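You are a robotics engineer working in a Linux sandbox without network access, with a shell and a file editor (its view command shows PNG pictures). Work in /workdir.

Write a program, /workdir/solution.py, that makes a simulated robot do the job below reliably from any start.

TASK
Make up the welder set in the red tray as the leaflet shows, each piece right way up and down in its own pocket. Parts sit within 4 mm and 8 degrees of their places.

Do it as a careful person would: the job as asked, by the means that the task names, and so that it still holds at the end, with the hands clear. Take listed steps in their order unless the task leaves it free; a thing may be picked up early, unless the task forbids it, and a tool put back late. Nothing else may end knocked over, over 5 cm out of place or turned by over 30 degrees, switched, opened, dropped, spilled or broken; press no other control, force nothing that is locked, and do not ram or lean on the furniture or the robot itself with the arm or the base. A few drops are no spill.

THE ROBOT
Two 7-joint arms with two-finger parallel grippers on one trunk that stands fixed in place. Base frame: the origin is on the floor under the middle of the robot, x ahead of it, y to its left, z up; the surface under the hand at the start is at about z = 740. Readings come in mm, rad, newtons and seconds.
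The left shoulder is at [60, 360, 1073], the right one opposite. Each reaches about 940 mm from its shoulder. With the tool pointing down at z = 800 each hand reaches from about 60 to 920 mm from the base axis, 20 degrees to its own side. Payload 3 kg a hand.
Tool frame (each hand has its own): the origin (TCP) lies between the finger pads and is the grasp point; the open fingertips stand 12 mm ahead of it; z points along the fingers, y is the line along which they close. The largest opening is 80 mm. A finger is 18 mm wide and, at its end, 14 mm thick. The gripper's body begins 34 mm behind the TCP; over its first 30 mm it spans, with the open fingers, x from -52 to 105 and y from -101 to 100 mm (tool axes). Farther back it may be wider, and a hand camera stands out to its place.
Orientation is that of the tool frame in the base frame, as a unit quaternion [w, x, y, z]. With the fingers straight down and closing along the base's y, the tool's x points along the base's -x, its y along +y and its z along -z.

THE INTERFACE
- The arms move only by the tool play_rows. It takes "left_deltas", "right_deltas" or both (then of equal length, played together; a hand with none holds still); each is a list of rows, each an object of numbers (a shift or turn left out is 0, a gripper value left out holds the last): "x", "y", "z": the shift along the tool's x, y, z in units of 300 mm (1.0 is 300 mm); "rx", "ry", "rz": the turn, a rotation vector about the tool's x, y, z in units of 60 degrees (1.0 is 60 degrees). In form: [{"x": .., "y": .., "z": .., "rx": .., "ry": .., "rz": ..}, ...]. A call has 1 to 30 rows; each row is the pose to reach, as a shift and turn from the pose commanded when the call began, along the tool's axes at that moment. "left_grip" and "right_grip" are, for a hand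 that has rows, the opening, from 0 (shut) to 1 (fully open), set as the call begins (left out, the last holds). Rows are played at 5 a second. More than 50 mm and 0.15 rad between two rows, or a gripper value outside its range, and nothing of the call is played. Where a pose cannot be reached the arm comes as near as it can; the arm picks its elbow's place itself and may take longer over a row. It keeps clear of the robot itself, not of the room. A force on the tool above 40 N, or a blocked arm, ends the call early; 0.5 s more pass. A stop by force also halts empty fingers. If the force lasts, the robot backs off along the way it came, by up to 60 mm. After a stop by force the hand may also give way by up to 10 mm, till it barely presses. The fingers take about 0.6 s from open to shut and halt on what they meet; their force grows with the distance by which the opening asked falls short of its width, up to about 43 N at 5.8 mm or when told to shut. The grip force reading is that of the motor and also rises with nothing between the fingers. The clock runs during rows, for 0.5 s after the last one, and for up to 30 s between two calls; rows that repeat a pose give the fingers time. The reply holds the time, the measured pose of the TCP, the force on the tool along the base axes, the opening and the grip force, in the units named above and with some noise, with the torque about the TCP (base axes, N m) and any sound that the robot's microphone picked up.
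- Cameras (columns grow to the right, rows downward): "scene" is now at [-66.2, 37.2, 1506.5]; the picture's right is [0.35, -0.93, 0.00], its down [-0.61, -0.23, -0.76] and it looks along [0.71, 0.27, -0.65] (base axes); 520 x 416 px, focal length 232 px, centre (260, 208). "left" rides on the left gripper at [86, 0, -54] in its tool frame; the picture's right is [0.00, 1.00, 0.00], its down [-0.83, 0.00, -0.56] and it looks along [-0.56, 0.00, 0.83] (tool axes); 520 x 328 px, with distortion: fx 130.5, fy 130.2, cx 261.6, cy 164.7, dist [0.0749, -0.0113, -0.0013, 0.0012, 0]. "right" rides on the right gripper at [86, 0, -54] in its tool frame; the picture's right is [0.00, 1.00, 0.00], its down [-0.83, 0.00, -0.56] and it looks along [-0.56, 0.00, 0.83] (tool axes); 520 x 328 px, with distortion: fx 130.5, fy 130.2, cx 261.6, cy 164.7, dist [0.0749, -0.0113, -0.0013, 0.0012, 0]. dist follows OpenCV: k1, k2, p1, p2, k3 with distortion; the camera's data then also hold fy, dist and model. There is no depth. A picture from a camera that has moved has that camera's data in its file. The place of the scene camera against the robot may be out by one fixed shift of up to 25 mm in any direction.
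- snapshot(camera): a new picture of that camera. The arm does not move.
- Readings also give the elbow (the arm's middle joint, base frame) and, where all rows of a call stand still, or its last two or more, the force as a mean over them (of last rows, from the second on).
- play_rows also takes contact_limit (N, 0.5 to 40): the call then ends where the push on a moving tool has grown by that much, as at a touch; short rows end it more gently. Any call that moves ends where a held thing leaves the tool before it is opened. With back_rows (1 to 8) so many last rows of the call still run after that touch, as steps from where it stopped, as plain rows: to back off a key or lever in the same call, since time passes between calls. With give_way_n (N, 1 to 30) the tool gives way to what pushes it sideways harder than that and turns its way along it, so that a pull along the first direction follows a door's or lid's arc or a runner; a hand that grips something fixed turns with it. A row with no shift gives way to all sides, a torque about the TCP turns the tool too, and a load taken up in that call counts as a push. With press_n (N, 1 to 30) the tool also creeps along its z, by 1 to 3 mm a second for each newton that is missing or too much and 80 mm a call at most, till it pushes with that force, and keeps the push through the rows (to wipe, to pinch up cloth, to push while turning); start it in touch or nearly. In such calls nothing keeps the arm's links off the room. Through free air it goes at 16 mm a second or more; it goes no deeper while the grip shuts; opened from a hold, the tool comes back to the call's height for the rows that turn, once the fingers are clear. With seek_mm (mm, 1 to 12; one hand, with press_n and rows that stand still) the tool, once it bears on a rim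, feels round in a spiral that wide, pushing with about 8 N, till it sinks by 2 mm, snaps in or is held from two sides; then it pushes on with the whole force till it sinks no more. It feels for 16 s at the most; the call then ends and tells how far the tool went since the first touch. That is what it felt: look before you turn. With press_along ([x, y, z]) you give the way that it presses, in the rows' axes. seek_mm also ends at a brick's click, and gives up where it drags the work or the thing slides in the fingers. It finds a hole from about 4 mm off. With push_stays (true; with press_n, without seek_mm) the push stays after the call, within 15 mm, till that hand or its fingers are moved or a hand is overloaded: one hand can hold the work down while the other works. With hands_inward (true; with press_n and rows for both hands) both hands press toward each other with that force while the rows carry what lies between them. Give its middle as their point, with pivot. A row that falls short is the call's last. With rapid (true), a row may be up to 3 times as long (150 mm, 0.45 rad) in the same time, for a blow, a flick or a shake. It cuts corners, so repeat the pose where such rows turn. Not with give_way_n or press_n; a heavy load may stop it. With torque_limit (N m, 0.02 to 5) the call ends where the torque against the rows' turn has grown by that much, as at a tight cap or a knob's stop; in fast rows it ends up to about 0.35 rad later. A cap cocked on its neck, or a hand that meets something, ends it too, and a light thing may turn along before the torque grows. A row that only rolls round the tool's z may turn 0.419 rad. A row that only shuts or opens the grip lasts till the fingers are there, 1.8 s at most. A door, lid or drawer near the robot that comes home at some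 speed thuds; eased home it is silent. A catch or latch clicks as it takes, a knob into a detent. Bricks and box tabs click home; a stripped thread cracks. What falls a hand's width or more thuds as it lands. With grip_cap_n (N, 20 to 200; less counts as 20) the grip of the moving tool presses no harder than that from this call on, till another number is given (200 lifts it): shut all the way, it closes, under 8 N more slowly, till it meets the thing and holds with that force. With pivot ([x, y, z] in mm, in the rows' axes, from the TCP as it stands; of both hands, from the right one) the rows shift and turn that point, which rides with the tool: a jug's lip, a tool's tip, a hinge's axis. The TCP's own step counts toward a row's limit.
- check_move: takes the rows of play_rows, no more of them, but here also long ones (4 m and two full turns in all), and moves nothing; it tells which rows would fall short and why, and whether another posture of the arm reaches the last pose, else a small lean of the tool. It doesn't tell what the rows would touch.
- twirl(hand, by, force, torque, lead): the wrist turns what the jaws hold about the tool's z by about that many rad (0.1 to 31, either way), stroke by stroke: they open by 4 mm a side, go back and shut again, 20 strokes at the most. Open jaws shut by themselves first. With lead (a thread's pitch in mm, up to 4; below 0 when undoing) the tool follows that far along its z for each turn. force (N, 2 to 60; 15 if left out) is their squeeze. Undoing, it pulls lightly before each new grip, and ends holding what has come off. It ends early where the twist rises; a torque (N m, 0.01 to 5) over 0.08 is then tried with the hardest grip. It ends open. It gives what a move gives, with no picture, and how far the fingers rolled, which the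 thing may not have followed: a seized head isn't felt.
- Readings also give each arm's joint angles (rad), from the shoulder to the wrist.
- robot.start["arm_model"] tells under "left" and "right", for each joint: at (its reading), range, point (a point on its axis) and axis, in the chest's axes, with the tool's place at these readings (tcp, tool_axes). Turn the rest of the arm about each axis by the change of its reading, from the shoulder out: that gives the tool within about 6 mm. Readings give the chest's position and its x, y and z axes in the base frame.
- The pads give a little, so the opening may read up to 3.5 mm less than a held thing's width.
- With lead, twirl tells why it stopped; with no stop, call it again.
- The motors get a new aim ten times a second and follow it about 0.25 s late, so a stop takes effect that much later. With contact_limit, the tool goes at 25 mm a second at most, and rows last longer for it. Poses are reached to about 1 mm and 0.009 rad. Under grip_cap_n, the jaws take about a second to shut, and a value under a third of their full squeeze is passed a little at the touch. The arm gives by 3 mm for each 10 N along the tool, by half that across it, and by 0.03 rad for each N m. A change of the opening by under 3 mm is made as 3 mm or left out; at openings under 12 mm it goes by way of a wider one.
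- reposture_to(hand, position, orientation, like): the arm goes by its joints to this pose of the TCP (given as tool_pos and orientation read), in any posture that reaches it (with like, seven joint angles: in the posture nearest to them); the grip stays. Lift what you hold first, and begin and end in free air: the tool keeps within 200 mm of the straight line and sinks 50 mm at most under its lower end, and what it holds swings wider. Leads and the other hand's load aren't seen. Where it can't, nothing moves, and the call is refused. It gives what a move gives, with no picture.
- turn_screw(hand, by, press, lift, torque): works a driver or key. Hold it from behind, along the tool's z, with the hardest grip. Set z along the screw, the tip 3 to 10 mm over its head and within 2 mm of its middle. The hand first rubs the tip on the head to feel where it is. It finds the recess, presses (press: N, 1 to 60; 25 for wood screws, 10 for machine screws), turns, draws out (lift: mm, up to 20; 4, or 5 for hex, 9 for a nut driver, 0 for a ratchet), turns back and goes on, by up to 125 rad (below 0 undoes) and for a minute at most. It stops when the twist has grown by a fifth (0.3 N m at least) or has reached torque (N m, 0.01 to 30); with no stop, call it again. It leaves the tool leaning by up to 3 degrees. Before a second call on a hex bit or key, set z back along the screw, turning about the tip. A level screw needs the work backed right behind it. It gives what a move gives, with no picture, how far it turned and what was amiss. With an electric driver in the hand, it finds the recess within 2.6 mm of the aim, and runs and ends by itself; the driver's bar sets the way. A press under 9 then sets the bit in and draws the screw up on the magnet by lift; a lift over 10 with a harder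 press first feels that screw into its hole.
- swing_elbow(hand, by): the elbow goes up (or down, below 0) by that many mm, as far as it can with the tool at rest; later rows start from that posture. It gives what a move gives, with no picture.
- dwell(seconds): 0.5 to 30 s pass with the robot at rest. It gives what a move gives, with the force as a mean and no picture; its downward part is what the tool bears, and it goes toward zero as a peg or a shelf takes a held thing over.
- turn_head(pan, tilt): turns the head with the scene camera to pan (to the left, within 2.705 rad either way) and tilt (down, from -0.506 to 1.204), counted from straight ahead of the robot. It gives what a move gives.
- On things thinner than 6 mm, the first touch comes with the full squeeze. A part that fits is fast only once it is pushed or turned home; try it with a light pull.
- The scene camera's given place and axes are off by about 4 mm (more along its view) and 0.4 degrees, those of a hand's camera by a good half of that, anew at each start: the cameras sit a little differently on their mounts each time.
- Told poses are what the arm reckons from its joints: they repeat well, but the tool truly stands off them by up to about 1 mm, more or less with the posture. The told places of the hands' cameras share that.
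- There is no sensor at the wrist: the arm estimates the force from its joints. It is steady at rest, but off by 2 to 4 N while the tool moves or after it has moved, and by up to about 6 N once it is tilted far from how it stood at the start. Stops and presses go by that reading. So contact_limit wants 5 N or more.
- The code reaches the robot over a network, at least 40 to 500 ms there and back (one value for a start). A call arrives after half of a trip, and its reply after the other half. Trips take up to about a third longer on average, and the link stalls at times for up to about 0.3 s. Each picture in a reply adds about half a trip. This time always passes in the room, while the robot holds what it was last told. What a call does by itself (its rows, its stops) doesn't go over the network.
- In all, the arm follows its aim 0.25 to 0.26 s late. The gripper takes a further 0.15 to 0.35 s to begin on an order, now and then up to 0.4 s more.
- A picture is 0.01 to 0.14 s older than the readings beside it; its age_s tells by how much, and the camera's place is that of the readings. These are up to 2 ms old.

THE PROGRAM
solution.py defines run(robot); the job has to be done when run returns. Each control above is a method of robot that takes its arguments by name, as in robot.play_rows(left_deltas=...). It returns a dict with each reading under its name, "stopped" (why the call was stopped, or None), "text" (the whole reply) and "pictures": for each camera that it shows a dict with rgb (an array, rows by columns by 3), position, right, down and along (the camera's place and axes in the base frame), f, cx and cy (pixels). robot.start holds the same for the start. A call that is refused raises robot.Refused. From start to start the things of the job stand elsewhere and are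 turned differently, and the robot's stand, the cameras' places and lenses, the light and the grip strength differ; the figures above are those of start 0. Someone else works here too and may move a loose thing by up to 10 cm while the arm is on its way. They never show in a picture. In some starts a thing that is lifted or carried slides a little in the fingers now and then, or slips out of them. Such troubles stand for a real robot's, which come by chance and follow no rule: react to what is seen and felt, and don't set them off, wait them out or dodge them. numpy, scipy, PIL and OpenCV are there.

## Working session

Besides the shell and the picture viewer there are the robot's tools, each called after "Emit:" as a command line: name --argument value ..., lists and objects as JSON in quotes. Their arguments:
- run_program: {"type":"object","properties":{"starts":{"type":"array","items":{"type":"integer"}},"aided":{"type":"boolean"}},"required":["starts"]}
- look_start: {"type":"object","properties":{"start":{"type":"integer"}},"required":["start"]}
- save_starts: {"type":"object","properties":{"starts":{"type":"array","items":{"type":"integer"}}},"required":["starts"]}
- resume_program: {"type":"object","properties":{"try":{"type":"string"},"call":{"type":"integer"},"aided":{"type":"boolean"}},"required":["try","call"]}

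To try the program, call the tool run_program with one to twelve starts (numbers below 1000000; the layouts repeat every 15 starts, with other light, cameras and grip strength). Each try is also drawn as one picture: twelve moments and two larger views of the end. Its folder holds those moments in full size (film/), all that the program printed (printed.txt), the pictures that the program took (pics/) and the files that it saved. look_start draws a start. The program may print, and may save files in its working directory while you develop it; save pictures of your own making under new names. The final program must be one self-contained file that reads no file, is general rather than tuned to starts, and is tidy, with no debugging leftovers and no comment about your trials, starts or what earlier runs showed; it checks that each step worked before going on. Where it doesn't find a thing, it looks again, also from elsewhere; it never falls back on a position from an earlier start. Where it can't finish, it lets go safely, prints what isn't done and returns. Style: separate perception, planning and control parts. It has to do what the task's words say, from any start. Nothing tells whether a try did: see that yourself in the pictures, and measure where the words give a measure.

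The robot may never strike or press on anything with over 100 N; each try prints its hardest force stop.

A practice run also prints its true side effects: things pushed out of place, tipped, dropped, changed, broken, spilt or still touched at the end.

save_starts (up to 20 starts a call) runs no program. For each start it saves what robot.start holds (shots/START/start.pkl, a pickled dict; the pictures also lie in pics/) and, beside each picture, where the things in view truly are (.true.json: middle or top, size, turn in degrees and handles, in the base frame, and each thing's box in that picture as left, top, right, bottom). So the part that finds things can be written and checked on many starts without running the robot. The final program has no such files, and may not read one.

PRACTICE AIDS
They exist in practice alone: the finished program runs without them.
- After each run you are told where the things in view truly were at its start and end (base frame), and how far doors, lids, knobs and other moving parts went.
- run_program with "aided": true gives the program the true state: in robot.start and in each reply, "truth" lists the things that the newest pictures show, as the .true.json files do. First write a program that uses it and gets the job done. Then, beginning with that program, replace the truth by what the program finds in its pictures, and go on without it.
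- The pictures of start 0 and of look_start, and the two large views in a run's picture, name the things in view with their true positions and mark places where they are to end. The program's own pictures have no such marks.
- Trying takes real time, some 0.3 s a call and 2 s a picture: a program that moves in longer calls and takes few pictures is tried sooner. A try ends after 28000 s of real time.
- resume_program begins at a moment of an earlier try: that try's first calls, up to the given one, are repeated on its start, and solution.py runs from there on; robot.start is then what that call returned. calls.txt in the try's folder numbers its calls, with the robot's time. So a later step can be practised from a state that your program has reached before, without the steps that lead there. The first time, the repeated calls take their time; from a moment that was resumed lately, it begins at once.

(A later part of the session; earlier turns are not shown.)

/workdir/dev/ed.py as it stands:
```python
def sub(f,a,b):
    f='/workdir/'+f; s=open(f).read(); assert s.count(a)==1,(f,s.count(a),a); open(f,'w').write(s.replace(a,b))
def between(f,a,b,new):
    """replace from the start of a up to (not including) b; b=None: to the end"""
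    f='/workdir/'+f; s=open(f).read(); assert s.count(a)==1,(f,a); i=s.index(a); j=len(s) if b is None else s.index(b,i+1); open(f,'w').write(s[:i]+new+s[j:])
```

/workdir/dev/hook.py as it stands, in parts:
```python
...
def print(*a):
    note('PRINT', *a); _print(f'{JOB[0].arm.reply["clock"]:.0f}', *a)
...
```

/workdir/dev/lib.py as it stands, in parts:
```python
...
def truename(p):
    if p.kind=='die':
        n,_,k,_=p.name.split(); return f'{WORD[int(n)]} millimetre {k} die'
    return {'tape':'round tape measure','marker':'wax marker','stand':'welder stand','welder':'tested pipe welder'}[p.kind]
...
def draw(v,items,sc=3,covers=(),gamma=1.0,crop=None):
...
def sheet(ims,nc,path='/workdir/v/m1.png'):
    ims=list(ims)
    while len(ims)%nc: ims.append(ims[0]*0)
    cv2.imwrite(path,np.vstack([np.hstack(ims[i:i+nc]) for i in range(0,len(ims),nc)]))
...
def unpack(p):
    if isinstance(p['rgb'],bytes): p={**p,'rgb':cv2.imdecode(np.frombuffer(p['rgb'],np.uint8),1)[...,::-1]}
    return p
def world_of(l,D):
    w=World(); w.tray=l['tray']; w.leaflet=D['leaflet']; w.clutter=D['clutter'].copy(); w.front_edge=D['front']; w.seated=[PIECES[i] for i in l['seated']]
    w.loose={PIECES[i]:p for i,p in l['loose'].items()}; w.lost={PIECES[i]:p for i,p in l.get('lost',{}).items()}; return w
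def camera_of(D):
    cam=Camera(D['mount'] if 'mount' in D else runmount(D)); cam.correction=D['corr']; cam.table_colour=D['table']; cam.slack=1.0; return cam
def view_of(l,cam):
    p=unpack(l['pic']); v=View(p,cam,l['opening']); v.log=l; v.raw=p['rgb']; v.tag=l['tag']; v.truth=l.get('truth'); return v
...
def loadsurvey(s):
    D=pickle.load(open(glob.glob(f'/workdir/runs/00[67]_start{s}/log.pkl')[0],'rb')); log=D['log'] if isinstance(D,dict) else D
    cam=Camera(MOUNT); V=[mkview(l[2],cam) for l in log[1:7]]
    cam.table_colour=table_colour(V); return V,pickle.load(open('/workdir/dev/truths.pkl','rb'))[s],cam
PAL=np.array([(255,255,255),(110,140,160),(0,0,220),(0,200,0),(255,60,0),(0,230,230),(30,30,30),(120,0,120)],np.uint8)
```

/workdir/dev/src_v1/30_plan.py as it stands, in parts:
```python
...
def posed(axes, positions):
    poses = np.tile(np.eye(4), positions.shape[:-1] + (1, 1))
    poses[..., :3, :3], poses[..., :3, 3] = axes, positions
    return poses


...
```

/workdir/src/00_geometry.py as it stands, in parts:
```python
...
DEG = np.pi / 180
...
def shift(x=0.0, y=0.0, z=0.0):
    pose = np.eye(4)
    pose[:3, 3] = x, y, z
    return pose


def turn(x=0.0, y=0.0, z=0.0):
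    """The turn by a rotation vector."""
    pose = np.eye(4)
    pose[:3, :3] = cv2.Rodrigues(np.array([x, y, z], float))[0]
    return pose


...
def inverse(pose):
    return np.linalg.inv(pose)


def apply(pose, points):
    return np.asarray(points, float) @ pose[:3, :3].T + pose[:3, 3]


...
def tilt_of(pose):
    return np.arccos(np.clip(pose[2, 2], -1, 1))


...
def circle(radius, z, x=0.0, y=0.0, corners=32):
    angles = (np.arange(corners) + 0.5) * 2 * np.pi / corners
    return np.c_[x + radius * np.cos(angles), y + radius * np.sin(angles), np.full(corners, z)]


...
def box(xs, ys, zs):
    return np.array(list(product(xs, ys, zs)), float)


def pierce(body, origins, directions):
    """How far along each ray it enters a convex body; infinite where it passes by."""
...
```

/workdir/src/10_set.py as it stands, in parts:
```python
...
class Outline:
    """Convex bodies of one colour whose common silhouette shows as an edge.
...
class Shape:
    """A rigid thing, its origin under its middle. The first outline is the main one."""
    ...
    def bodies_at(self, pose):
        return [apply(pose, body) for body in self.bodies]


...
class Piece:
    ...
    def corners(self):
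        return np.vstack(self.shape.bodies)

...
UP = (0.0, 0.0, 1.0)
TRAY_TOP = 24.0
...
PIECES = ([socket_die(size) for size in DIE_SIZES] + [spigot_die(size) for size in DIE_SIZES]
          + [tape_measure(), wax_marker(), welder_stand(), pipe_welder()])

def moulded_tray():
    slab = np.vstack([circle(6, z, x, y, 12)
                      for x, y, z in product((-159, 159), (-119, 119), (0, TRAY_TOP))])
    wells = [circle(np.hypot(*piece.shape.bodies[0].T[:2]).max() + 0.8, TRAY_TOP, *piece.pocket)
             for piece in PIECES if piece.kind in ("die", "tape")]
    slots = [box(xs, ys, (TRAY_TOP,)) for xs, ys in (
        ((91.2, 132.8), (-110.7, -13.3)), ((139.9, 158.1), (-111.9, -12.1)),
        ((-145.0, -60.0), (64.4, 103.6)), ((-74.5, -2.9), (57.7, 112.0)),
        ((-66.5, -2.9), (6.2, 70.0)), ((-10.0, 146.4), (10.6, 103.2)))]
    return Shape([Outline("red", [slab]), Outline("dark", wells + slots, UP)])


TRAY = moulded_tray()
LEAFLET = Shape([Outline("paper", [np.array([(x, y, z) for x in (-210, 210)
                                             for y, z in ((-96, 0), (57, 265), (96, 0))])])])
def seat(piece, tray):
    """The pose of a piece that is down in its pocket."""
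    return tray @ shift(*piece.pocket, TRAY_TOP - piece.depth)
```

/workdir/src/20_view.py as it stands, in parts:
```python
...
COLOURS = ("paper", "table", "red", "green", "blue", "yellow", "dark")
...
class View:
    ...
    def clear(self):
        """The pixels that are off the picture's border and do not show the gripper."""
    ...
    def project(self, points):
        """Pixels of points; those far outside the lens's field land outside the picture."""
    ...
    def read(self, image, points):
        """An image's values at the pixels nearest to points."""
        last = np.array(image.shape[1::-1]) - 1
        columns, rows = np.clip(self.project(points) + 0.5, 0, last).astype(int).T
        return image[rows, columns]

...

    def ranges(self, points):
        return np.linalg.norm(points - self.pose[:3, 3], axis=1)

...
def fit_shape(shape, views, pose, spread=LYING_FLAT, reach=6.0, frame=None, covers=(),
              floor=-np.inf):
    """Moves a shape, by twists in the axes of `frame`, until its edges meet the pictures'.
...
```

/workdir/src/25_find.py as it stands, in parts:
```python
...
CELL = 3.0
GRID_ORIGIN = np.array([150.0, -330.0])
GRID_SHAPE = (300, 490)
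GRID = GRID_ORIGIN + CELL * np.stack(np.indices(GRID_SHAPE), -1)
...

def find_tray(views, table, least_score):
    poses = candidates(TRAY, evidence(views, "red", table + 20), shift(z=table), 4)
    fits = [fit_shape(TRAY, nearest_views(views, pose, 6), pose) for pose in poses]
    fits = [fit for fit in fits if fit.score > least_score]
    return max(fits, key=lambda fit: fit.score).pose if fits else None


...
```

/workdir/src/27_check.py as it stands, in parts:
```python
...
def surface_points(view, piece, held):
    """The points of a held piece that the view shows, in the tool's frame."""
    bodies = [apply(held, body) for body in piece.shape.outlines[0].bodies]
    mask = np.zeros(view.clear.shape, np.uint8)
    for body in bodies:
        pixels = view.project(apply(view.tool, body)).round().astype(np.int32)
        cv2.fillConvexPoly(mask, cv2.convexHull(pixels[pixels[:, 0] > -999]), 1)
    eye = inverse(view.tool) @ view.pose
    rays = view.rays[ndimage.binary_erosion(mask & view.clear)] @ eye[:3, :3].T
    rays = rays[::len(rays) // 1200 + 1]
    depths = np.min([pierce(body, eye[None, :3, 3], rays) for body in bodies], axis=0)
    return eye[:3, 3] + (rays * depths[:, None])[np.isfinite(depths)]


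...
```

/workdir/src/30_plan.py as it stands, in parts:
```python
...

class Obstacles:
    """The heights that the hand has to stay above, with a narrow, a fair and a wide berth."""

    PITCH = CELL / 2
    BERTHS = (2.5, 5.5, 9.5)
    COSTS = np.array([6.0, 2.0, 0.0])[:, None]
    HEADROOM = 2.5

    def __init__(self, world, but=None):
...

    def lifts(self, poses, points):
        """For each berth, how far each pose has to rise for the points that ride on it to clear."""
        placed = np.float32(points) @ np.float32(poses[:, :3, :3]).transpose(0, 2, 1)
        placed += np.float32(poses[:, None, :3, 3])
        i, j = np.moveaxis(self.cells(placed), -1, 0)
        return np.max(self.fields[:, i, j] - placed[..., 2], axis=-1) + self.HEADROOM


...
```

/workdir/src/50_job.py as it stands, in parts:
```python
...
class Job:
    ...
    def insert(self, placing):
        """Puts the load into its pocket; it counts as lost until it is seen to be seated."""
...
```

```bash
cd /workdir/dev; export OMP_NUM_THREADS=1; ls -la ../runs/016*/log.pkl | awk '{print $5,$9}'; cat > cases.py <<'EOF'
"""cases(): one per injected drop: world, 3 first views, 5 close views, truth"""
from lib import *
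def cases(pattern='016'):
    for d in sorted(glob.glob(f'/workdir/runs/{pattern}_start*')):
        D=pickle.load(open(d+'/log.pkl','rb')); L=D['log']; cam=camera_of(D); n=0
        while n<len(L):
            if L[n]['tag'].endswith('gather/look_around'):
                m=n+3
                while m<len(L) and L[m]['tag'].endswith('extra'): m+=1
                p=PIECES[L[n]['piece']]; T={t['name']:t for l in L[n:m] for t in l['truth']}
                yield dict(name=f"{d.split('start')[1]}:{n}",piece=p,world=lambda l=L[n],D=D:world_of(l,D),first=[view_of(l,cam) for l in L[n:n+3]],close=[view_of(l,cam) for l in L[n+3:m]],true=T[truename(p)],T=T,log=L[n])
                n=m
            else: n+=1
EOF
cat > /tmp/t.py <<'EOF'
import sys; sys.path.insert(0,'/workdir/dev')
from cases import *
ims=[];k=0;n=0
for c in cases():
    t=c['true']; w=c['world'](); n+=1
    if not c['close']: continue
    stray=[q.name for q in PIECES if q is not c['piece'] and truename(q) in c['T'] and (q in w.lost or (q not in w.loose and q not in w.seated) or np.linalg.norm(np.array(c['T'][truename(q)]['centre'][:2])-apply(w.loose.get(q,seat(q,w.tray)),q.middle)[:2])>6)]
    print(k,c['name'],c['piece'].name,apply(inverse(w.tray),t['centre']).round(),t['tilt'],'strays',len(stray)); 
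    v=c['close'][2]; s=2 if c['piece'].kind=='welder' else 4
    im=draw(v,[],1 if s==2 else 3,gamma=.7,crop=(t['centre'],*((180,180) if s==2 else (60,60)))); cv2.putText(im,str(k),(2,14),0,.5,(0,255,255),1); ims.append(im); k+=1
print(n); sheet(ims,8)
EOF
python3 /tmp/t.py
```

```text
12885601 ../runs/016_start31/log.pkl
15202444 ../runs/016_start33/log.pkl
14016353 ../runs/016_start35/log.pkl
15408216 ../runs/016_start36/log.pkl
13262872 ../runs/016_start39/log.pkl
16886512 ../runs/016_start43/log.pkl
0Traceback (most recent call last):
  File "/tmp/t.py", line 11, in <module>
    print(n); sheet(ims,8)
              ~~~~~^^^^^^^
  File "/workdir/dev/lib.py", line 27, in sheet
    cv2.imwrite(path,np.vstack([np.hstack(ims[i:i+nc]) for i in range(0,len(ims),nc)]))
                     ~~~~~~~~~^^^^^^^^^^^^^^^^^^^^^^^^^^^^^^^^^^^^^^^^^^^^^^^^^^^^^^^^
    return _nx.concatenate(arrs, 0, dtype=dtype, casting=casting)
           ~~~~~~~~~~~~~~~^^^^^^^^^^^^^^^^^^^^^^^^^^^^^^^^^^^^^^^
ValueError: need at least one array to concatenate
```

View /workdir/v/m1.png

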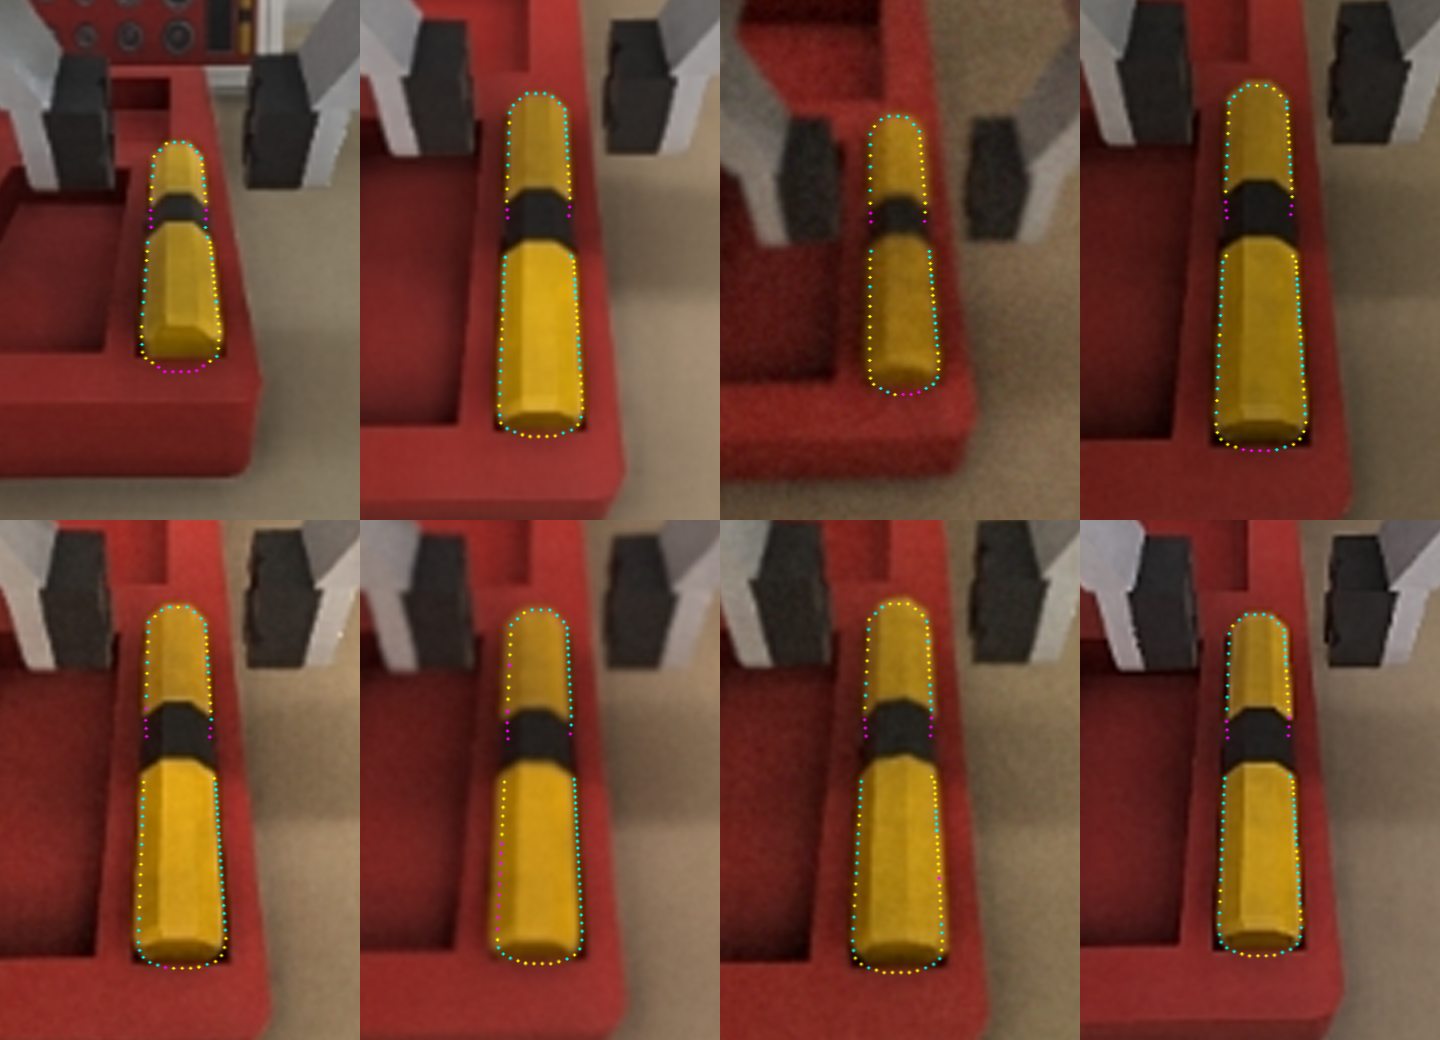

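```bash
cd /workdir/dev; export OMP_NUM_THREADS=1; sed -i "s/L\[n\]\['tag'\].endswith('gather\/look_around')/L[n]['tag']=='put_in\/look_around'/; s/L\[m\]\['tag'\].endswith('extra')/L[m]['tag']=='put_in'/" cases.py; python3 /tmp/t.py
```

```text
0 31:12 20 mm socket die [116. -95.  26.] 90 strays 0
1 31:105 40 mm spigot die [-213.  -82.   22.] 97 strays 1
2 31:131 wax marker [-529. -228.    8.] 0 strays 2
3 31:152 welder stand [ -89. -137.   42.] 34 strays 2
4 31:165 pipe welder [-77.  28.  68.] 5 strays 3
5 33:46 40 mm socket die [209.  20.  27.] 90 strays 1
6 33:71 20 mm spigot die [15. 60. 21.] 100 strays 1
7 33:110 40 mm spigot die [-82. -27.  44.] 99 strays 2
8 33:123 tape measure [11. 22. 31.] 32 strays 3
9 33:148 wax marker [-118.  -81.   33.] 45 strays 3
10 33:180 pipe welder [-49.  74.  59.] 8 strays 3
11 35:25 25 mm socket die [116. -80.  32.] 31 strays 0
12 35:51 40 mm socket die [127. -56.  51.] 27 strays 1
13 35:64 20 mm spigot die [-138.  -91.   31.] 64 strays 2
14 35:113 tape measure [-331. -297.   11.] 180 strays 2
15 35:146 wax marker [153. -79.  32.] 1 strays 2
16 35:195 pipe welder [-172.   54.   52.] 16 strays 2
17 36:39 32 mm socket die [-184.  -20.   28.] 53 strays 0
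18 36:52 40 mm socket die [206. -58.  28.] 90 strays 1
19 36:77 20 mm spigot die [-111.   35.   28.] 100 strays 1
20 36:103 32 mm spigot die [-22. -29.  31.] 180 strays 2
21 36:141 tape measure [ 19. -54.  50.] 40 strays 2
22 36:169 wax marker [163. -71.  34.] 0 strays 2
23 36:203 pipe welder [47. 61. 57.] 23 strays 3
24 39:12 20 mm socket die [53. 31. 25.] 90 strays 0
25 39:67 20 mm spigot die [112. -83.  23.] 100 strays 1
26 39:132 wax marker [-342. -174.    9.] 0 strays 3
27 39:153 welder stand [-178.    2.   40.] 26 strays 3
28 43:12 20 mm socket die [-134.  -26.   34.] 58 strays 0
29 43:41 32 mm socket die [106. -54.  36.] 32 strays 1
30 43:54 40 mm socket die [147. -55.  48.] 52 strays 2
31 43:155 wax marker [233. -78.   9.] 180 strays 3Traceback (most recent call last):
  File "/tmp/t.py", line 4, in <module>
    for c in cases():
             ~~~~~^^
  File "/workdir/dev/cases.py", line 11, in cases
    yield dict(name=f"{d.split('start')[1]}:{n}",piece=p,world=lambda l=L[n],D=D:world_of(l,D),first=[view_of(l,cam) for l in L[n:n+3]],close=[view_of(l,cam) for l in L[n+3:m]],true=T[truename(p)],T=T,log=L[n])
                                                                                                                                                                                      ~^^^^^^^^^^^^^
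KeyError: 'welder stand'
```

```bash
cd /workdir/dev; export OMP_NUM_THREADS=1; python3 - <<'EOF'
s=open('cases.py').read()
s=s.replace("                yield dict(","                if truename(p) in T: yield dict(")
open('cases.py','w').write(s)
EOF
python3 /tmp/t.py | tail -3; cd ..; grep -n "force on the tool passed\|PRINT\|INJECT\|TRUE" runs/016_start43/trace.txt | tail -32 | sed 's/  */ /g; s/ elb \[[^]]*\]//' | cut -c1-170; tail -12 runs/016_start43/trace.txt | cut -c1-220
```

```text
30 43:54 40 mm socket die [147. -55.  48.] 52 strays 2
31 43:155 wax marker [233. -78.   9.] 180 strays 3
67
464: 714.9 PRINT 32 mm spigot die: the arm was stopped in row 11 (left hand): the force on the tool passed its limit at 45 N (the readings are from after the stop); the c
466: 714.9 play_rows 10 {} [523.1 235.7 828.3] [-101.6 0.8 -0.5] F [-0.5, -2.6, 1.1] o 31.0 stopped in row 4 (left hand): the force on the tool passed its limit at 40 N (
468: 718.2 PRINT 32 mm spigot die: the arm was stopped in row 4 (left hand): the force on the tool passed its limit at 40 N (the readings are from after the stop); the co
470: 718.2 play_rows 9 {} [518.8 247. 834.9] [-101.9 1.6 -0.7] F [-0.9, -1.1, -0.3] o 31.0 stopped in row 4 (left hand): the force on the tool passed its limit at 40 N (t
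472: 721.3 PRINT 32 mm spigot die: the arm was stopped in row 4 (left hand): the force on the tool passed its limit at 40 N (the readings are from after the stop); the co
525: 809.3 PRINT 32 mm spigot die: it does not go into its pocket.
531: 814.4 PRINT 32 mm spigot die: it has slid in the fingers.
572: 874.3 INJECT 40 mm spigot die height 44
581: 894.1 TRUE 40 mm spigot die [463.0, 251.0, 783.0] 38.0 0
582: 894.1 PRINT 40 mm spigot die: INJECTED drop.
603: 923.4 PRINT 40 mm spigot die: the fingers met something on the way down.
663: 1005.0 INJECT tape measure height 59
673: 1028.3 TRUE tape measure [450.0, 459.0, 775.0] 121.0 0
674: 1028.3 PRINT tape measure: INJECTED drop.
699: 1062.6 PRINT tape measure: it slipped out of the fingers.
729: 1110.0 PRINT tape measure: it does not go into its pocket.
735: 1114.9 PRINT tape measure: it has slid in the fingers.
740: 1120.3 PRINT tape measure: it slipped out of the fingers.
767: 1169.6 INJECT wax marker height 71
776: 1190.9 TRUE wax marker [497.0, 147.0, 748.0] -116.0 180
787: 1212.6 PRINT wax marker: INJECTED drop.
817: 1256.7 PRINT wax marker: it does not go into its pocket.
846: 1288.4 PRINT wax marker: it does not go into its pocket.
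873: 1326.3 INJECT welder stand height 59
881: 1346.1 TRUE welder stand [533.0, 798.0, 759.0] 163.0 0
882: 1346.1 PRINT welder stand: INJECTED drop.
893: 1360.7 PRINT The welder stand is nowhere to be seen.
907: 1384.8 INJECT pipe welder height 71
915: 1405.0 TRUE pipe welder [620.0, 630.0, 768.0] 0.0 0
916: 1405.0 PRINT pipe welder: INJECTED drop.
927: 1419.5 PRINT The pipe welder is nowhere to be seen.
942: 1448.0 PRINT Not done: 20 mm socket die, 32 mm socket die, 40 mm socket die, 20 mm spigot die, 25 mm spigot die, 32 mm spigot die, tape measure, wax marker, welder s
 1438.1   look 193 inspect/look_around 
 1438.1     play_rows 25 {'left_grip': 1.0} [556.1 385.4 870.3] [-162.1    0.     0.2] F [0.1, -0.6, 0.5] o 80.0 elb [ 203.  371. 1367.] 
 1445.0   look 194 inspect/look_around 
 1445.0       fit follow_tray [] 0.73 2021 [ 0.1 -0.1  0. ] [-0. -0. -0.]
 1445.0       fit is_seated ['25 mm socket die'] 0.59 172 [-0.  -0.1 -0. ] [ 0.6 -1.2 -0. ]
 1445.0       fit is_seated ['25 mm socket die'] 0.59 172 [-0.  -0.1 -6. ] [ 0.6 -1.2 -0. ]
 1445.0       fit is_seated ['20 mm spigot die'] 0.27 43 [-0.  -0.   1.3] [ 0.4  0.3 -0. ]
 1445.0       fit is_seated ['20 mm spigot die'] 0.28 44 [ 0.   0.  -2.6] [-0.1  0.7  0. ]
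 1445.0       fit is_seated ['40 mm spigot die'] 0.78 120 [ 0.   0.1 -0.9] [-0.7 -1.3 -0. ]
 1445.0       fit is_seated ['40 mm spigot die'] 0.78 120 [ 0.   0.1 -5.9] [-0.7 -1.3 -0. ]
 1445.0     play_rows 5 {} [555.4 384.9 970.5] [-161.9    0.     0.2] F [0.1, -0.7, 0.3] o 80.0 elb [ 137.  364. 1390.] 
 1448.0 PRINT Not done: 20 mm socket die, 32 mm socket die, 40 mm socket die, 20 mm spigot die, 25 mm spigot die, 32 mm spigot die, tape measure, wax marker, welder stand, pipe welder.
```

View /workdir/v/m1.png

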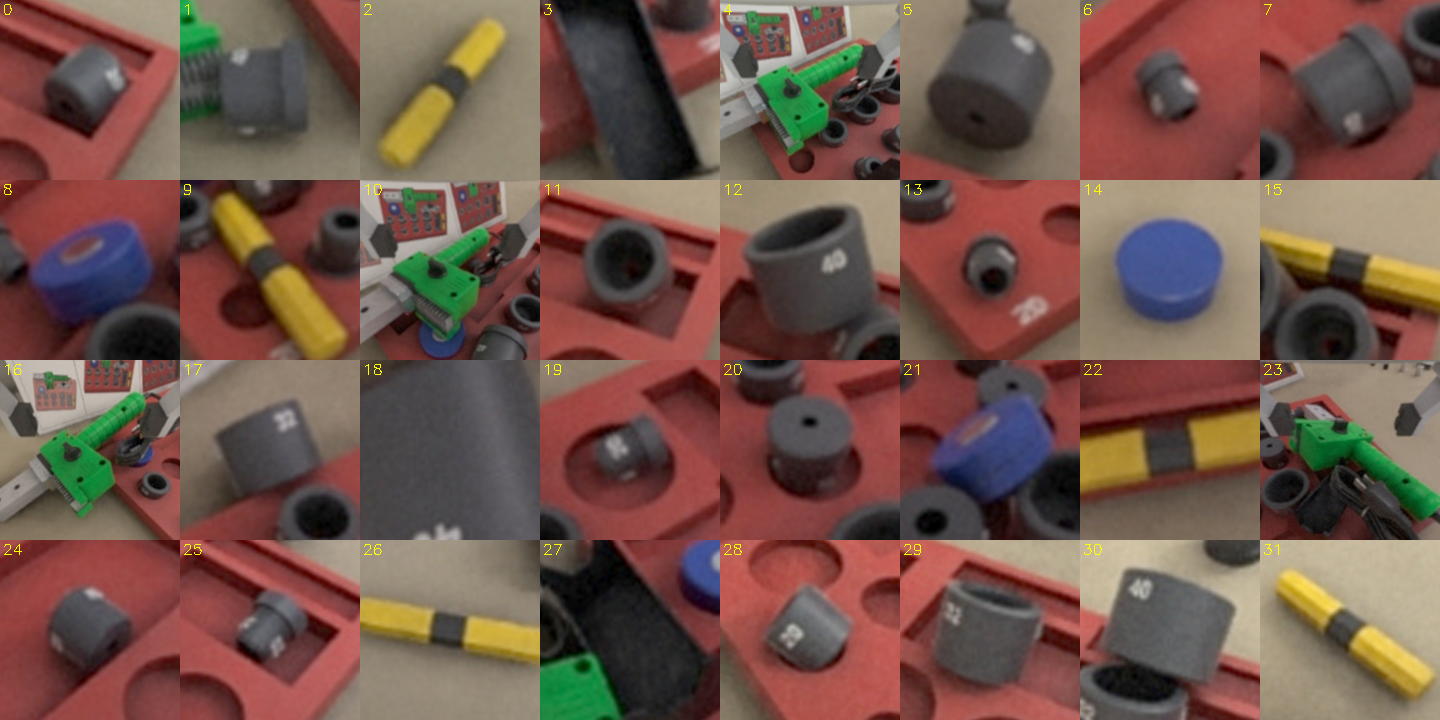

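```bash
cd /workdir/dev; export OMP_NUM_THREADS=1; cd ..; awk '$1+0>=690 && $1+0<=730' runs/016_start43/trace.txt | grep -v " fit " | sed 's/play_rows/pr/; s/  */ /g; s/, .in tool.*//; s/ elb \[[^]]*\]//' | cut -c1-150; cd dev; python3 - <<'EOF'
from lib import *
D=pickle.load(open('/workdir/runs/016_start43/log.pkl','rb')); L=D['log']; last=None
for n,l in enumerate(L):
    t=[t for t in l['truth'] if t['name']=='forty millimetre socket die']; s=t and (t[0]['centre'],t[0]['tilt'])
    if s and s!=last and n>50: print(n,l['clock'],s,apply(inverse(l['tool']),s[0]).round(),len(l['truth'])); last=s
    if n>108: break
sheet([unpack(L[n]['pic'])['rgb'][::-1,::-1,::-1] for n in (100,130,165,194)],2)
EOF
```

```text
 691.7 look 98 put_in/search/look_around ([448.0, 63.0, 757.0], -127.0, 0
 691.7 FOUND {'25 mm spigot die': (array([552.2, 502.3, 762.5]), 0)}
 691.7 PLAN 32 mm spigot die 0.0 True [ 449.1 63.9 764.5 -103.1 -0. -0. ] open 54
 691.7 pr 17 {'left_grip': 0.675} [447.6 64.2 828.9] [-103. -0.1 0.1] F [-0.4, 1.0, 0.7] o 53.6 
 698.6 pr 2 {'left_grip': 0.675} [449.1 63.9 828.8] [-103.1 -0.1 0.1] F [-1.5, 0.2, 1.5] o 53.6 
 699.9 pr 2 {'left_grip': 0.675} [449.1 63.9 805.9] [-103. -0.1 0.1] F [-1.1, 0.3, 0.4] o 53.6 
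 701.2 look 99 put_in/take/check_piece ([448.0, 63.0, 757.0], -127.0, 0
 701.2 pr 2 {} [448.5 63.6 806.1] [-103.1 -0.1 0.1] F [-1.4, 1.0, 0.4] o 53.6 
 703.1 pr 9 {'contact_limit': 8} [448.4 62.8 764.7] [-103.1 -0.1 0.1] F [-0.7, 0.3, 1.0] o 53.6 
 705.8 pr 1 {'left_grip': 0.0} [448.3 63. 764.5] [-103.1 -0.1 0.1] F [-0.4, 0.1, 0.5] o 31.3 
 708.0 look 100 put_in/take ([448.0, 63.0, 757.0], -127.0, 0
 708.0 pr 3 {} [448. 63.4 808. ] [-103.1 -0.2 0.1] F [0.0, -0.7, -0.2] o 31.3 
 710.5 pr 15 {} [530.9 223.9 821.6] [-101.2 0.2 -0.1] F [0.2, -1.1, 3.1] o 31.3 stopped in row 11 (left hand): the force on the tool passed its limit 
 713.4 dwell 0 {'seconds': 0.5} [530.7 223.5 821.3] [-101.2 0.2 -0.1] F [0.8, 0.0, 0.8] o 31.3 
 714.9 PRINT 32 mm spigot die: the arm was stopped in row 11 (left hand): the force on the tool passed its limit at 45 N (the readings are from after 
 714.9 INSERT drop -1.1 cost 0.0
 714.9 pr 10 {} [523.1 235.7 828.3] [-101.6 0.8 -0.5] F [-0.5, -2.6, 1.1] o 31.0 stopped in row 4 (left hand): the force on the tool passed its limit 
 716.8 dwell 0 {'seconds': 0.5} [523.1 235.8 828.2] [-101.6 0.8 -0.5] F [-0.5, -2.3, 1.0] o 31.0 
 718.2 PRINT 32 mm spigot die: the arm was stopped in row 4 (left hand): the force on the tool passed its limit at 40 N (the readings are from after t
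 718.2 INSERT drop -1.1 cost 0.0
 718.2 pr 9 {} [518.8 247. 834.9] [-101.9 1.6 -0.7] F [-0.9, -1.1, -0.3] o 31.0 stopped in row 4 (left hand): the force on the tool passed its limit a
 719.9 dwell 0 {'seconds': 0.5} [518.3 247.8 835.2] [-101.9 1.6 -0.8] F [-0.8, 0.4, 0.0] o 31.0 
 721.3 PRINT 32 mm spigot die: the arm was stopped in row 4 (left hand): the force on the tool passed its limit at 40 N (the readings are from after t
 721.3 INSERT drop -1.1 cost 0.0
 721.3 pr 8 {} [465.7 393. 809.6] [-100.6 -0.1 0.2] F [0.7, 0.8, 0.2] o 30.7 
 724.0 look 101 put_in/insert/check_load ([465.0, 390.0, 798.0], 158.0, 96
 724.0 pr 4 {'contact_limit': 8} [466.8 397.2 794.1] [-100.6 -0.1 0.2] F [-0.1, 1.3, 1.0] o 30.7 
 726.6 look 102 put_in/insert/check_load ([466.0, 394.0, 783.0], 158.0, 96
 726.6 pr 2 {} [466.2 396.8 792.3] [-100.6 -0. 0.2] F [-0.5, 0.7, 4.2] o 30.7 
 728.6 pr 6 {'contact_limit': 6} [466.2 396.9 792. ] [-100.6 -0.1 0.2] F [-0.3, 0.7, -0.3] o 30.7 stopped in row 2 (left hand): the force on the tool 
51 346.2 ([443.0, -24.0, 758.0], 0) [ 289. -121.  111.] 16
53 368.6 ([442.0, -24.0, 758.0], 0) [-0. -0.  8.] 16
54 382.9 ([512.0, 230.0, 787.0], 52) [-21.  80.  84.] 16
77 528.3 ([513.0, 229.0, 788.0], 54) [-264.  105.   -2.] 15
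78 541.5 ([513.0, 229.0, 788.0], 58) [-265.  101.   25.] 15
79 552.2 ([507.0, 229.0, 788.0], 51) [262. -77.  16.] 16
88 615.4 ([508.0, 229.0, 788.0], 51) [-180.  211.   81.] 15
96 677.9 ([509.0, 229.0, 788.0], 51) [277.   1.  82.] 15
101 724.0 ([181.0, -77.0, 762.0], 99) [-514. -194.   46.] 15
102 726.6 ([176.0, -57.0, 750.0], 140) [-500. -203.   42.] 15
```

View /workdir/v/m1.png

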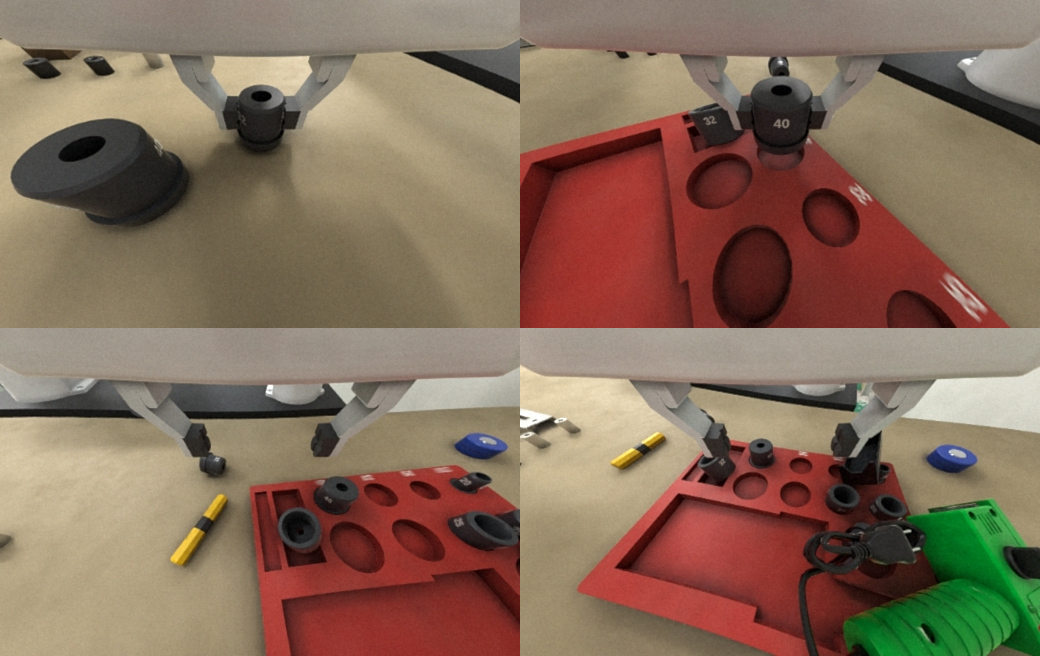

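```bash
cd /workdir; cp -r src dev/src_v2; cat > /tmp/e.py <<'EOF'
exec(open('/workdir/dev/ed.py').read())
between('src/10_set.py','def moulded_tray():','LEAFLET = Shape','''def pockets():
    """The outline and depth of each pocket; the welder's is made of several."""
    wells = [(circle(np.hypot(*piece.shape.bodies[0].T[:2]).max() + 0.8, TRAY_TOP, *piece.pocket),
              piece.depth) for piece in PIECES if piece.kind in ("die", "tape")]
    return wells + [(box(xs, ys, (TRAY_TOP,)), depth) for xs, ys, depth in (
        ((91.2, 132.8), (-110.7, -13.3), 14), ((139.9, 158.1), (-111.9, -12.1), 7),
        ((-145.0, -60.0), (64.4, 103.6), 16), ((-74.5, -2.9), (57.7, 112.0), 16),
        ((-66.5, -2.9), (6.2, 70.0), 16), ((-10.0, 146.4), (10.6, 103.2), 16))]


POCKETS = pockets()
TRAY = Shape([Outline("red", [np.vstack([circle(6, z, x, y, 12) for x, y, z in
                                         product((-159, 159), (-119, 119), (0, TRAY_TOP))])]),
              Outline("dark", [rim for rim, _ in POCKETS], UP)])
''')
sub('src/25_find.py','''def find_tray(views''','''class Relief:
    """The heights of the table, the tray with its pockets, and the known things but one."""

    PITCH = CELL / 2
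    ORIGIN = GRID_ORIGIN - PITCH / 2

    def __init__(self, world, but=None):
        self.heights = np.full(np.multiply(GRID_SHAPE, 2), world.table, np.float32)
        self.stamp(TRAY.bodies_at(world.tray)[0], np.maximum)
        for rim, depth in POCKETS:
            floor = np.vstack([rim - (0, 0, depth), rim * (1, 1, 0)])
            self.stamp(apply(world.tray, floor), lambda old, new: np.where(new > 0, new, old))
        for body in world.bodies(but):
            self.stamp(body, np.maximum)

    def stamp(self, body, merge):
        (i, j), (k, m) = self.cells(body).min(axis=0), self.cells(body).max(axis=0) + 1
        spots = self.ORIGIN + self.PITCH * np.mgrid[i:k, j:m].reshape(2, -1).T
        drops = pierce(body, np.c_[spots, np.full(len(spots), 2000.0)], -np.array([UP]))
        self.heights[i:k, j:m] = merge(self.heights[i:k, j:m], 2000 - drops.reshape(k - i, m - j))

    def cells(self, points):
        last = np.array(self.heights.shape) - 1
        return np.clip((points[..., :2] - self.ORIGIN) / self.PITCH + 0.5, 0, last).astype(int)

    def disc(self, radius):
        half = int(radius / self.PITCH)
        return np.uint8(np.hypot(*np.mgrid[-half:half + 1, -half:half + 1]) * self.PITCH <= radius)


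def find_tray(views''')
between('src/30_plan.py','class Obstacles:','    def lifts(self','''class Obstacles(Relief):
    """The heights that the hand has to stay above, with a narrow, a fair and a wide berth."""

    BERTHS = (2.5, 5.5, 9.5)
    COSTS = np.array([6.0, 2.0, 0.0])[:, None]
    HEADROOM = 2.5

    def __init__(self, world, but=None):
        super().__init__(world, but)
        clutter = np.kron(world.clutter, np.ones((2, 2))) + world.table
        heights = np.float32(np.maximum(self.heights, clutter))
        self.fields = np.array([cv2.dilate(heights, self.disc(berth)) for berth in self.BERTHS])

''')
sub('src/20_view.py','''    def ranges(self, points):''','''    def cover(self, bodies):
        """The pixels within the silhouettes of convex bodies."""
        mask = np.zeros(self.rgb.shape[:2], np.uint8)
        for body in bodies:
            if len(body) < 20:
                body = np.vstack([body + share * (body - other) for other in body
                                  for share in (-0.1, -0.3, -0.5)])
            pixels = self.project(body)
            pixels = pixels[pixels[:, 0] > -999].round().astype(np.int32)
            if len(pixels):
                cv2.fillConvexPoly(mask, cv2.convexHull(pixels), 1)
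        return mask > 0

    def ranges(self, points):''')
between('src/27_check.py','    mask = np.zeros(view.clear.shape, np.uint8)','    eye = inverse(view.tool)','''    mask = view.cover([apply(view.tool, body) for body in bodies])
''')
EOF
python3 /tmp/e.py
cat > src/26_stray.py <<'EOF'
# ======================================================================================
# Perception, 3: finding a piece that has gone astray, however it lies
# ======================================================================================

class Traces:
    """What some views show of a colour that the known things do not account for."""

    def __init__(self, world, views, colour):
        self.world, self.views, self.relief = world, views, Relief(world)
        self.ground = cv2.erode(self.relief.heights, self.relief.disc(3.0))
        self.images = [self.weigh(view, colour) for view in views]

    def weigh(self, view, colour):
        """Each pixel's say on points above the tray's top, and on those that it may hide."""
        known = ndimage.binary_dilation(view.cover(self.world.bodies()))
        mine = ndimage.binary_closing(view.labels == COLOURS.index(colour), iterations=2)
        past = view.clear & ~mine & ~known
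        say = (mine & ~known) - cv2.distanceTransform(np.uint8(past), cv2.DIST_L2, 3).clip(0, 5)
        return np.dstack([say, np.where(view.labels == COLOURS.index("red"), 0, say)])

    def support(self, points):
        """How well points agree, up to 1, with being on such a thing."""
        flat = points.reshape(-1, 3)
        says = np.mean([view.read(image, flat) for view, image in zip(self.views, self.images)], 0)
        sunk = self.ground[tuple(self.relief.cells(flat).T)] - flat[:, 2] - 1.5
        low = flat[:, 2] < self.world.table + TRAY_TOP + 1
        return (np.where(low, says[:, 1], says[:, 0]) - sunk.clip(0, 10)).reshape(points.shape[:-1])

    def heaps(self, spot, size):
        """The middles of the things of about this size near a spot, likeliest first."""
        ranges = np.linalg.norm(GRID - spot[:2], axis=-1)
        near = (ranges < 260) & (GRID[..., 0] > self.world.front_edge + 10)
        levels = self.world.table + np.arange(5, 90, 6)
        mass = np.zeros(GRID_SHAPE + levels.shape, np.float32)
        for index, z in enumerate(levels):
            mass[near, index] = self.support(np.c_[GRID[near], np.full(near.sum(), z)]).clip(0) ** 2
        mass = cv2.GaussianBlur(mass, (0, 0), 0.4 * size / CELL)
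        total = mass.sum(axis=-1) * np.where(self.world.clutter > 0, 0.3, 1)
        peaks = (total == ndimage.maximum_filter(total, 9)) & (total > 0.1)
        peaks = sorted(map(tuple, np.argwhere(peaks)), key=lambda at: (ranges[at] + 150) / total[at])
        return [np.r_[GRID[at], np.average(levels, weights=mass[at])] for at in peaks]


@lru_cache(maxsize=None)
def probe_points(piece):
    """Points spread over the main bodies of a piece."""
    bodies, dice = piece.shape.outlines[0].bodies, np.random.default_rng(0)
    sizes = np.array([ConvexHull(body).area for body in bodies])
    points = []
    for body, count in zip(bodies, (64 * sizes / sizes.sum()).astype(int) + 1):
        a, b = dice.choice(body, count), dice.choice(body, count)
        points.append(a + (b - a) * dice.uniform(-0.5, 0.5, (count, 1)).clip(0))
    return np.vstack(points)


def rough_poses(traces, piece, heap):
    """Poses about a heap in which a piece covers the traces well, best first."""
    dice = np.random.default_rng(0)
    centre = probe_points(piece).mean(axis=0)
    probes = probe_points(piece) - centre

    def merit(turns, places):
        points = probes @ turns.as_matrix().transpose(0, 2, 1) + places[:, None]
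        return traces.support(points).mean(axis=1)

    turns = Rotation.from_quat(dice.normal(size=(6000, 4)) * (
        (0.15, 0.15, 1, 1) if piece.kind == "welder" else 1))
    places = heap + dice.normal(size=(6000, 3)) * (3 + np.array([0.1, 0.1, 0.03]) * piece.radius)
    best = np.argsort(-merit(turns, places))[:160]
    turns, places, rows = turns[best], places[best], np.arange(len(best))
    for stride in np.geomspace(6, 1, 14):
        steps = dice.normal(size=(8, len(rows), 6)) * stride * (np.arange(8) > 0)[:, None, None]
        steps = steps.reshape(-1, 6)
        turns = turns[np.tile(rows, 8)] * Rotation.from_rotvec(steps[:, 3:] / spans_of(probes))
        places = np.tile(places, (8, 1)) + 0.6 * steps[:, :3]
        merits = merit(turns, places)
        best = merits.reshape(8, -1).argmax(axis=0) * len(rows) + rows
        turns, places, merits = turns[best], places[best], merits[best]
    return (posed(turns.as_matrix(), places) @ shift(*-centre))[np.argsort(-merits)]


def spans_of(points):
    """How far points lie from each axis."""
    squares = points ** 2
    return 1.5 * np.sqrt((squares.sum(axis=1, keepdims=True) - squares).mean(axis=0))


def alike(piece, a, b):
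    """Whether a piece looks much the same in two poses."""
    cosines = np.diag(a[:3, :3].T @ b[:3, :3])
    cosines = np.array([abs(cosines[1]) if piece.shape.period else 1,
                        cosines[2] if piece.kind != "marker" else 1])
    return (cosines.min() > np.cos(25 * DEG)
            and np.linalg.norm(apply(a, piece.middle) - apply(b, piece.middle)) < 9)


def locate(traces, piece, heap):
    """The fits of a piece to what lies at a heap."""
    world, poses = traces.world, []
    for pose in rough_poses(traces, piece, heap):
        if len(poses) < 8 and not any(alike(piece, pose, other) for other in poses):
            poses.append(pose)
    poses += [pose @ shift(*piece.middle) @ turn(y=np.pi) @ shift(*-piece.middle)
              for pose in poses[:2] if not piece.shape.period]
    return [fit_shape(piece.shape, traces.views, pose, np.array([8, 8, 8, 0.3, 0.3, 0.3]), 4.0,
                      shift(*apply(pose, piece.middle)), world.bodies()) for pose in poses]


EOF
cat > dev/t_stray.py <<'EOF'
from cases import *
k=-1; part=int(sys.argv[1]); mode=sys.argv[2]; only=set(map(int,sys.argv[3:]))
for c in cases():
    if not c['close']: continue
    k+=1
    if k%2!=part or (only and k not in only): continue
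    w,p,t=c['world'](),c['piece'],c['true']; views={'3':c['first'],'8':c['first']+c['close'],'c':c['close'][::2],'6':c['first']+c['close'][::2]}[mode]; t0=time.time()
    tr=Traces(w,views,p.shape.outlines[0].colour); H=tr.heaps(w.lost[p],min(p.radius,35)); t1=time.time()
    d=[np.linalg.norm(h[:2]-t['centre'][:2]) for h in H]
    if not H: print(k,p.name,'NO HEAP'); continue
    i=int(np.argmin(d)); F=locate(tr,p,H[i]); F.sort(key=lambda f:-(f.score-.3)*f.count)
    cen=(p.corners.min(0)+p.corners.max(0))/2
    def show(f): return f'{f.score:.2f}/{f.count} s{tr.support(apply(f.pose,probe_points(p))).mean():.2f} e{np.linalg.norm(apply(f.pose,cen)-t["centre"]):.0f} t{tilt_of(f.pose)/DEG:.0f}'
    others=[f for f in F if not alike(p,f.pose,F[0].pose)]
    ok=np.linalg.norm(apply(F[0].pose,cen)-t['centre'])<4 and (p.kind=='marker' or abs(tilt_of(F[0].pose)/DEG-t['tilt'])<7)
    print(f'{k:2d} {"ok " if ok else "BAD"} {p.name[:12]:12s} t{t["tilt"]:<3} heap {i}/{len(H)} {d[i]:.0f} | {show(F[0])} | {show(others[0]) if others else ""} | {t1-t0:.1f}+{time.time()-t1:.1f}s',flush=True)
EOF
cat > dev/two.sh <<'EOF'
#!/bin/bash
# dev/two.sh script args: runs parts 0 and 1 side by side
export OMP_NUM_THREADS=1; cd /workdir/dev; s=$1; shift
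python3 $s 0 "$@" > /tmp/a.txt 2>&1 & python3 $s 1 "$@" > /tmp/b.txt 2>&1; wait; sort -n -s /tmp/a.txt /tmp/b.txt
EOF
chmod +x dev/two.sh; dev/two.sh t_stray.py 3
```

```text
 0 BAD 20 mm socket t90  heap 0/8 3 | 0.45/128 s0.23 e5 t102 | 0.42/143 s0.54 e3 t92 | 0.3+0.8s
 1 ok  40 mm spigot t97  heap 0/5 5 | 0.47/143 s0.74 e2 t94 | 0.32/152 s0.59 e3 t77 | 0.3+0.9s
 2 ok  wax marker   t0   heap 0/2 28 | 0.79/182 s-0.05 e2 t132 | 0.43/183 s-0.96 e19 t83 | 0.3+0.6s
 3 ok  welder stand t34  heap 0/5 2 | 0.56/275 s-0.44 e1 t33 | 0.40/269 s-0.83 e12 t104 | 0.3+0.8s
 4 BAD pipe welder  t5   heap 0/5 31 | 0.38/701 s0.24 e7 t5 | 0.09/292 s0.16 e66 t84 | 0.2+1.2s
 5 ok  40 mm socket t90  heap 0/6 4 | 0.65/179 s0.52 e1 t89 | 0.54/215 s0.03 e2 t91 | 0.3+0.8s
 6 ok  20 mm spigot t100 heap 0/6 8 | 0.57/111 s0.45 e2 t102 | 0.49/94 s0.52 e4 t119 | 0.2+0.8s
 7 BAD 40 mm spigot t99  heap 1/7 15 | 0.29/111 s-0.41 e22 t44 | 0.27/124 s-0.63 e15 t114 | 0.3+0.9s
 8 ok  tape measure t32  heap 0/1 13 | 0.84/231 s0.28 e1 t31 | 0.90/166 s0.17 e1 t147 | 0.2+0.8s
 9 ok  wax marker   t45  heap 1/2 23 | 0.74/184 s0.18 e0 t75 | 0.44/149 s-0.25 e16 t144 | 0.2+0.7s
10 ok  pipe welder  t8   heap 0/1 34 | 0.73/689 s0.23 e1 t8 | 0.22/668 s0.16 e15 t17 | 0.3+1.3s
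11 ok  25 mm socket t31  heap 0/8 5 | 0.52/234 s0.27 e1 t29 | 0.33/144 s0.44 e8 t171 | 0.3+0.8s
12 BAD 40 mm socket t27  heap 0/6 4 | 0.34/217 s0.65 e6 t107 | 0.33/210 s0.50 e10 t167 | 0.2+0.8s
13 ok  20 mm spigot t64  heap 0/7 4 | 0.52/128 s0.37 e2 t60 | 0.45/145 s0.20 e6 t18 | 0.2+0.8s
14 BAD tape measure t180 heap 0/2 8 | 0.57/153 s0.27 e2 t171 | 0.46/206 s0.25 e1 t5 | 0.3+0.8s
15 ok  wax marker   t1   heap 1/2 26 | 0.79/206 s0.19 e2 t140 | 0.46/204 s-0.96 e14 t172 | 0.2+0.7s
16 BAD pipe welder  t16  heap 0/3 22 | 0.32/662 s0.35 e13 t16 | 0.13/364 s0.25 e25 t134 | 0.2+1.3s
17 ok  32 mm socket t53  heap 0/3 4 | 0.58/196 s0.64 e2 t53 | 0.58/162 s0.67 e2 t126 | 0.2+0.8s
18 ok  40 mm socket t90  heap 0/3 4 | 0.59/190 s0.77 e2 t92 | 0.51/238 s0.72 e2 t89 | 0.2+0.8s
19 BAD 20 mm spigot t100 heap 1/8 6 | 0.45/125 s0.56 e4 t96 | 0.35/105 s0.51 e3 t103 | 0.3+0.8s
20 ok  32 mm spigot t180 heap 0/6 3 | 0.62/131 s0.54 e3 t178 | 0.44/140 s0.50 e5 t148 | 0.2+0.8s
21 ok  tape measure t40  heap 0/1 9 | 0.76/144 s-0.00 e1 t39 | 0.86/100 s0.03 e1 t141 | 0.3+0.9s
22 ok  wax marker   t0   heap 0/2 29 | 0.81/206 s0.45 e1 t177 | 0.39/204 s-0.93 e19 t176 | 0.2+0.6s
23 BAD pipe welder  t23  heap 0/2 28 | 0.46/653 s0.27 e5 t21 | 0.24/698 s-0.12 e11 t1 | 0.3+1.4s
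24 ok  20 mm socket t90  heap 0/6 3 | 0.56/128 s0.27 e2 t91 | 0.48/161 s0.48 e2 t86 | 0.2+0.8s
25 BAD 20 mm spigot t100 heap 0/9 2 | 0.31/109 s0.72 e4 t107 | 0.29/130 s0.53 e4 t60 | 0.3+0.8s
26 ok  wax marker   t0   heap 1/2 27 | 0.84/185 s0.37 e0 t34 | 0.49/184 s-1.20 e15 t129 | 0.3+0.7s
27 BAD welder stand t26  heap 0/6 4 | 0.46/198 s0.21 e13 t125 | 0.15/151 s0.13 e18 t39 | 0.3+0.9s
28 ok  20 mm socket t58  heap 0/6 0 | 0.64/157 s0.28 e2 t57 | 0.57/131 s0.14 e4 t132 | 0.3+0.8s
29 ok  32 mm socket t32  heap 0/6 2 | 0.54/286 s0.48 e2 t32 | 0.39/177 s0.33 e5 t150 | 0.3+0.8s
30 BAD 40 mm socket t52  heap 0/4 22 | 0.23/202 s0.72 e25 t105 | 0.20/198 s0.68 e11 t87 | 0.3+0.8s
31 ok  wax marker   t180 heap 1/2 27 | 0.84/174 s0.28 e1 t144 | 0.58/175 s-1.00 e10 t76 | 0.3+0.6s
```

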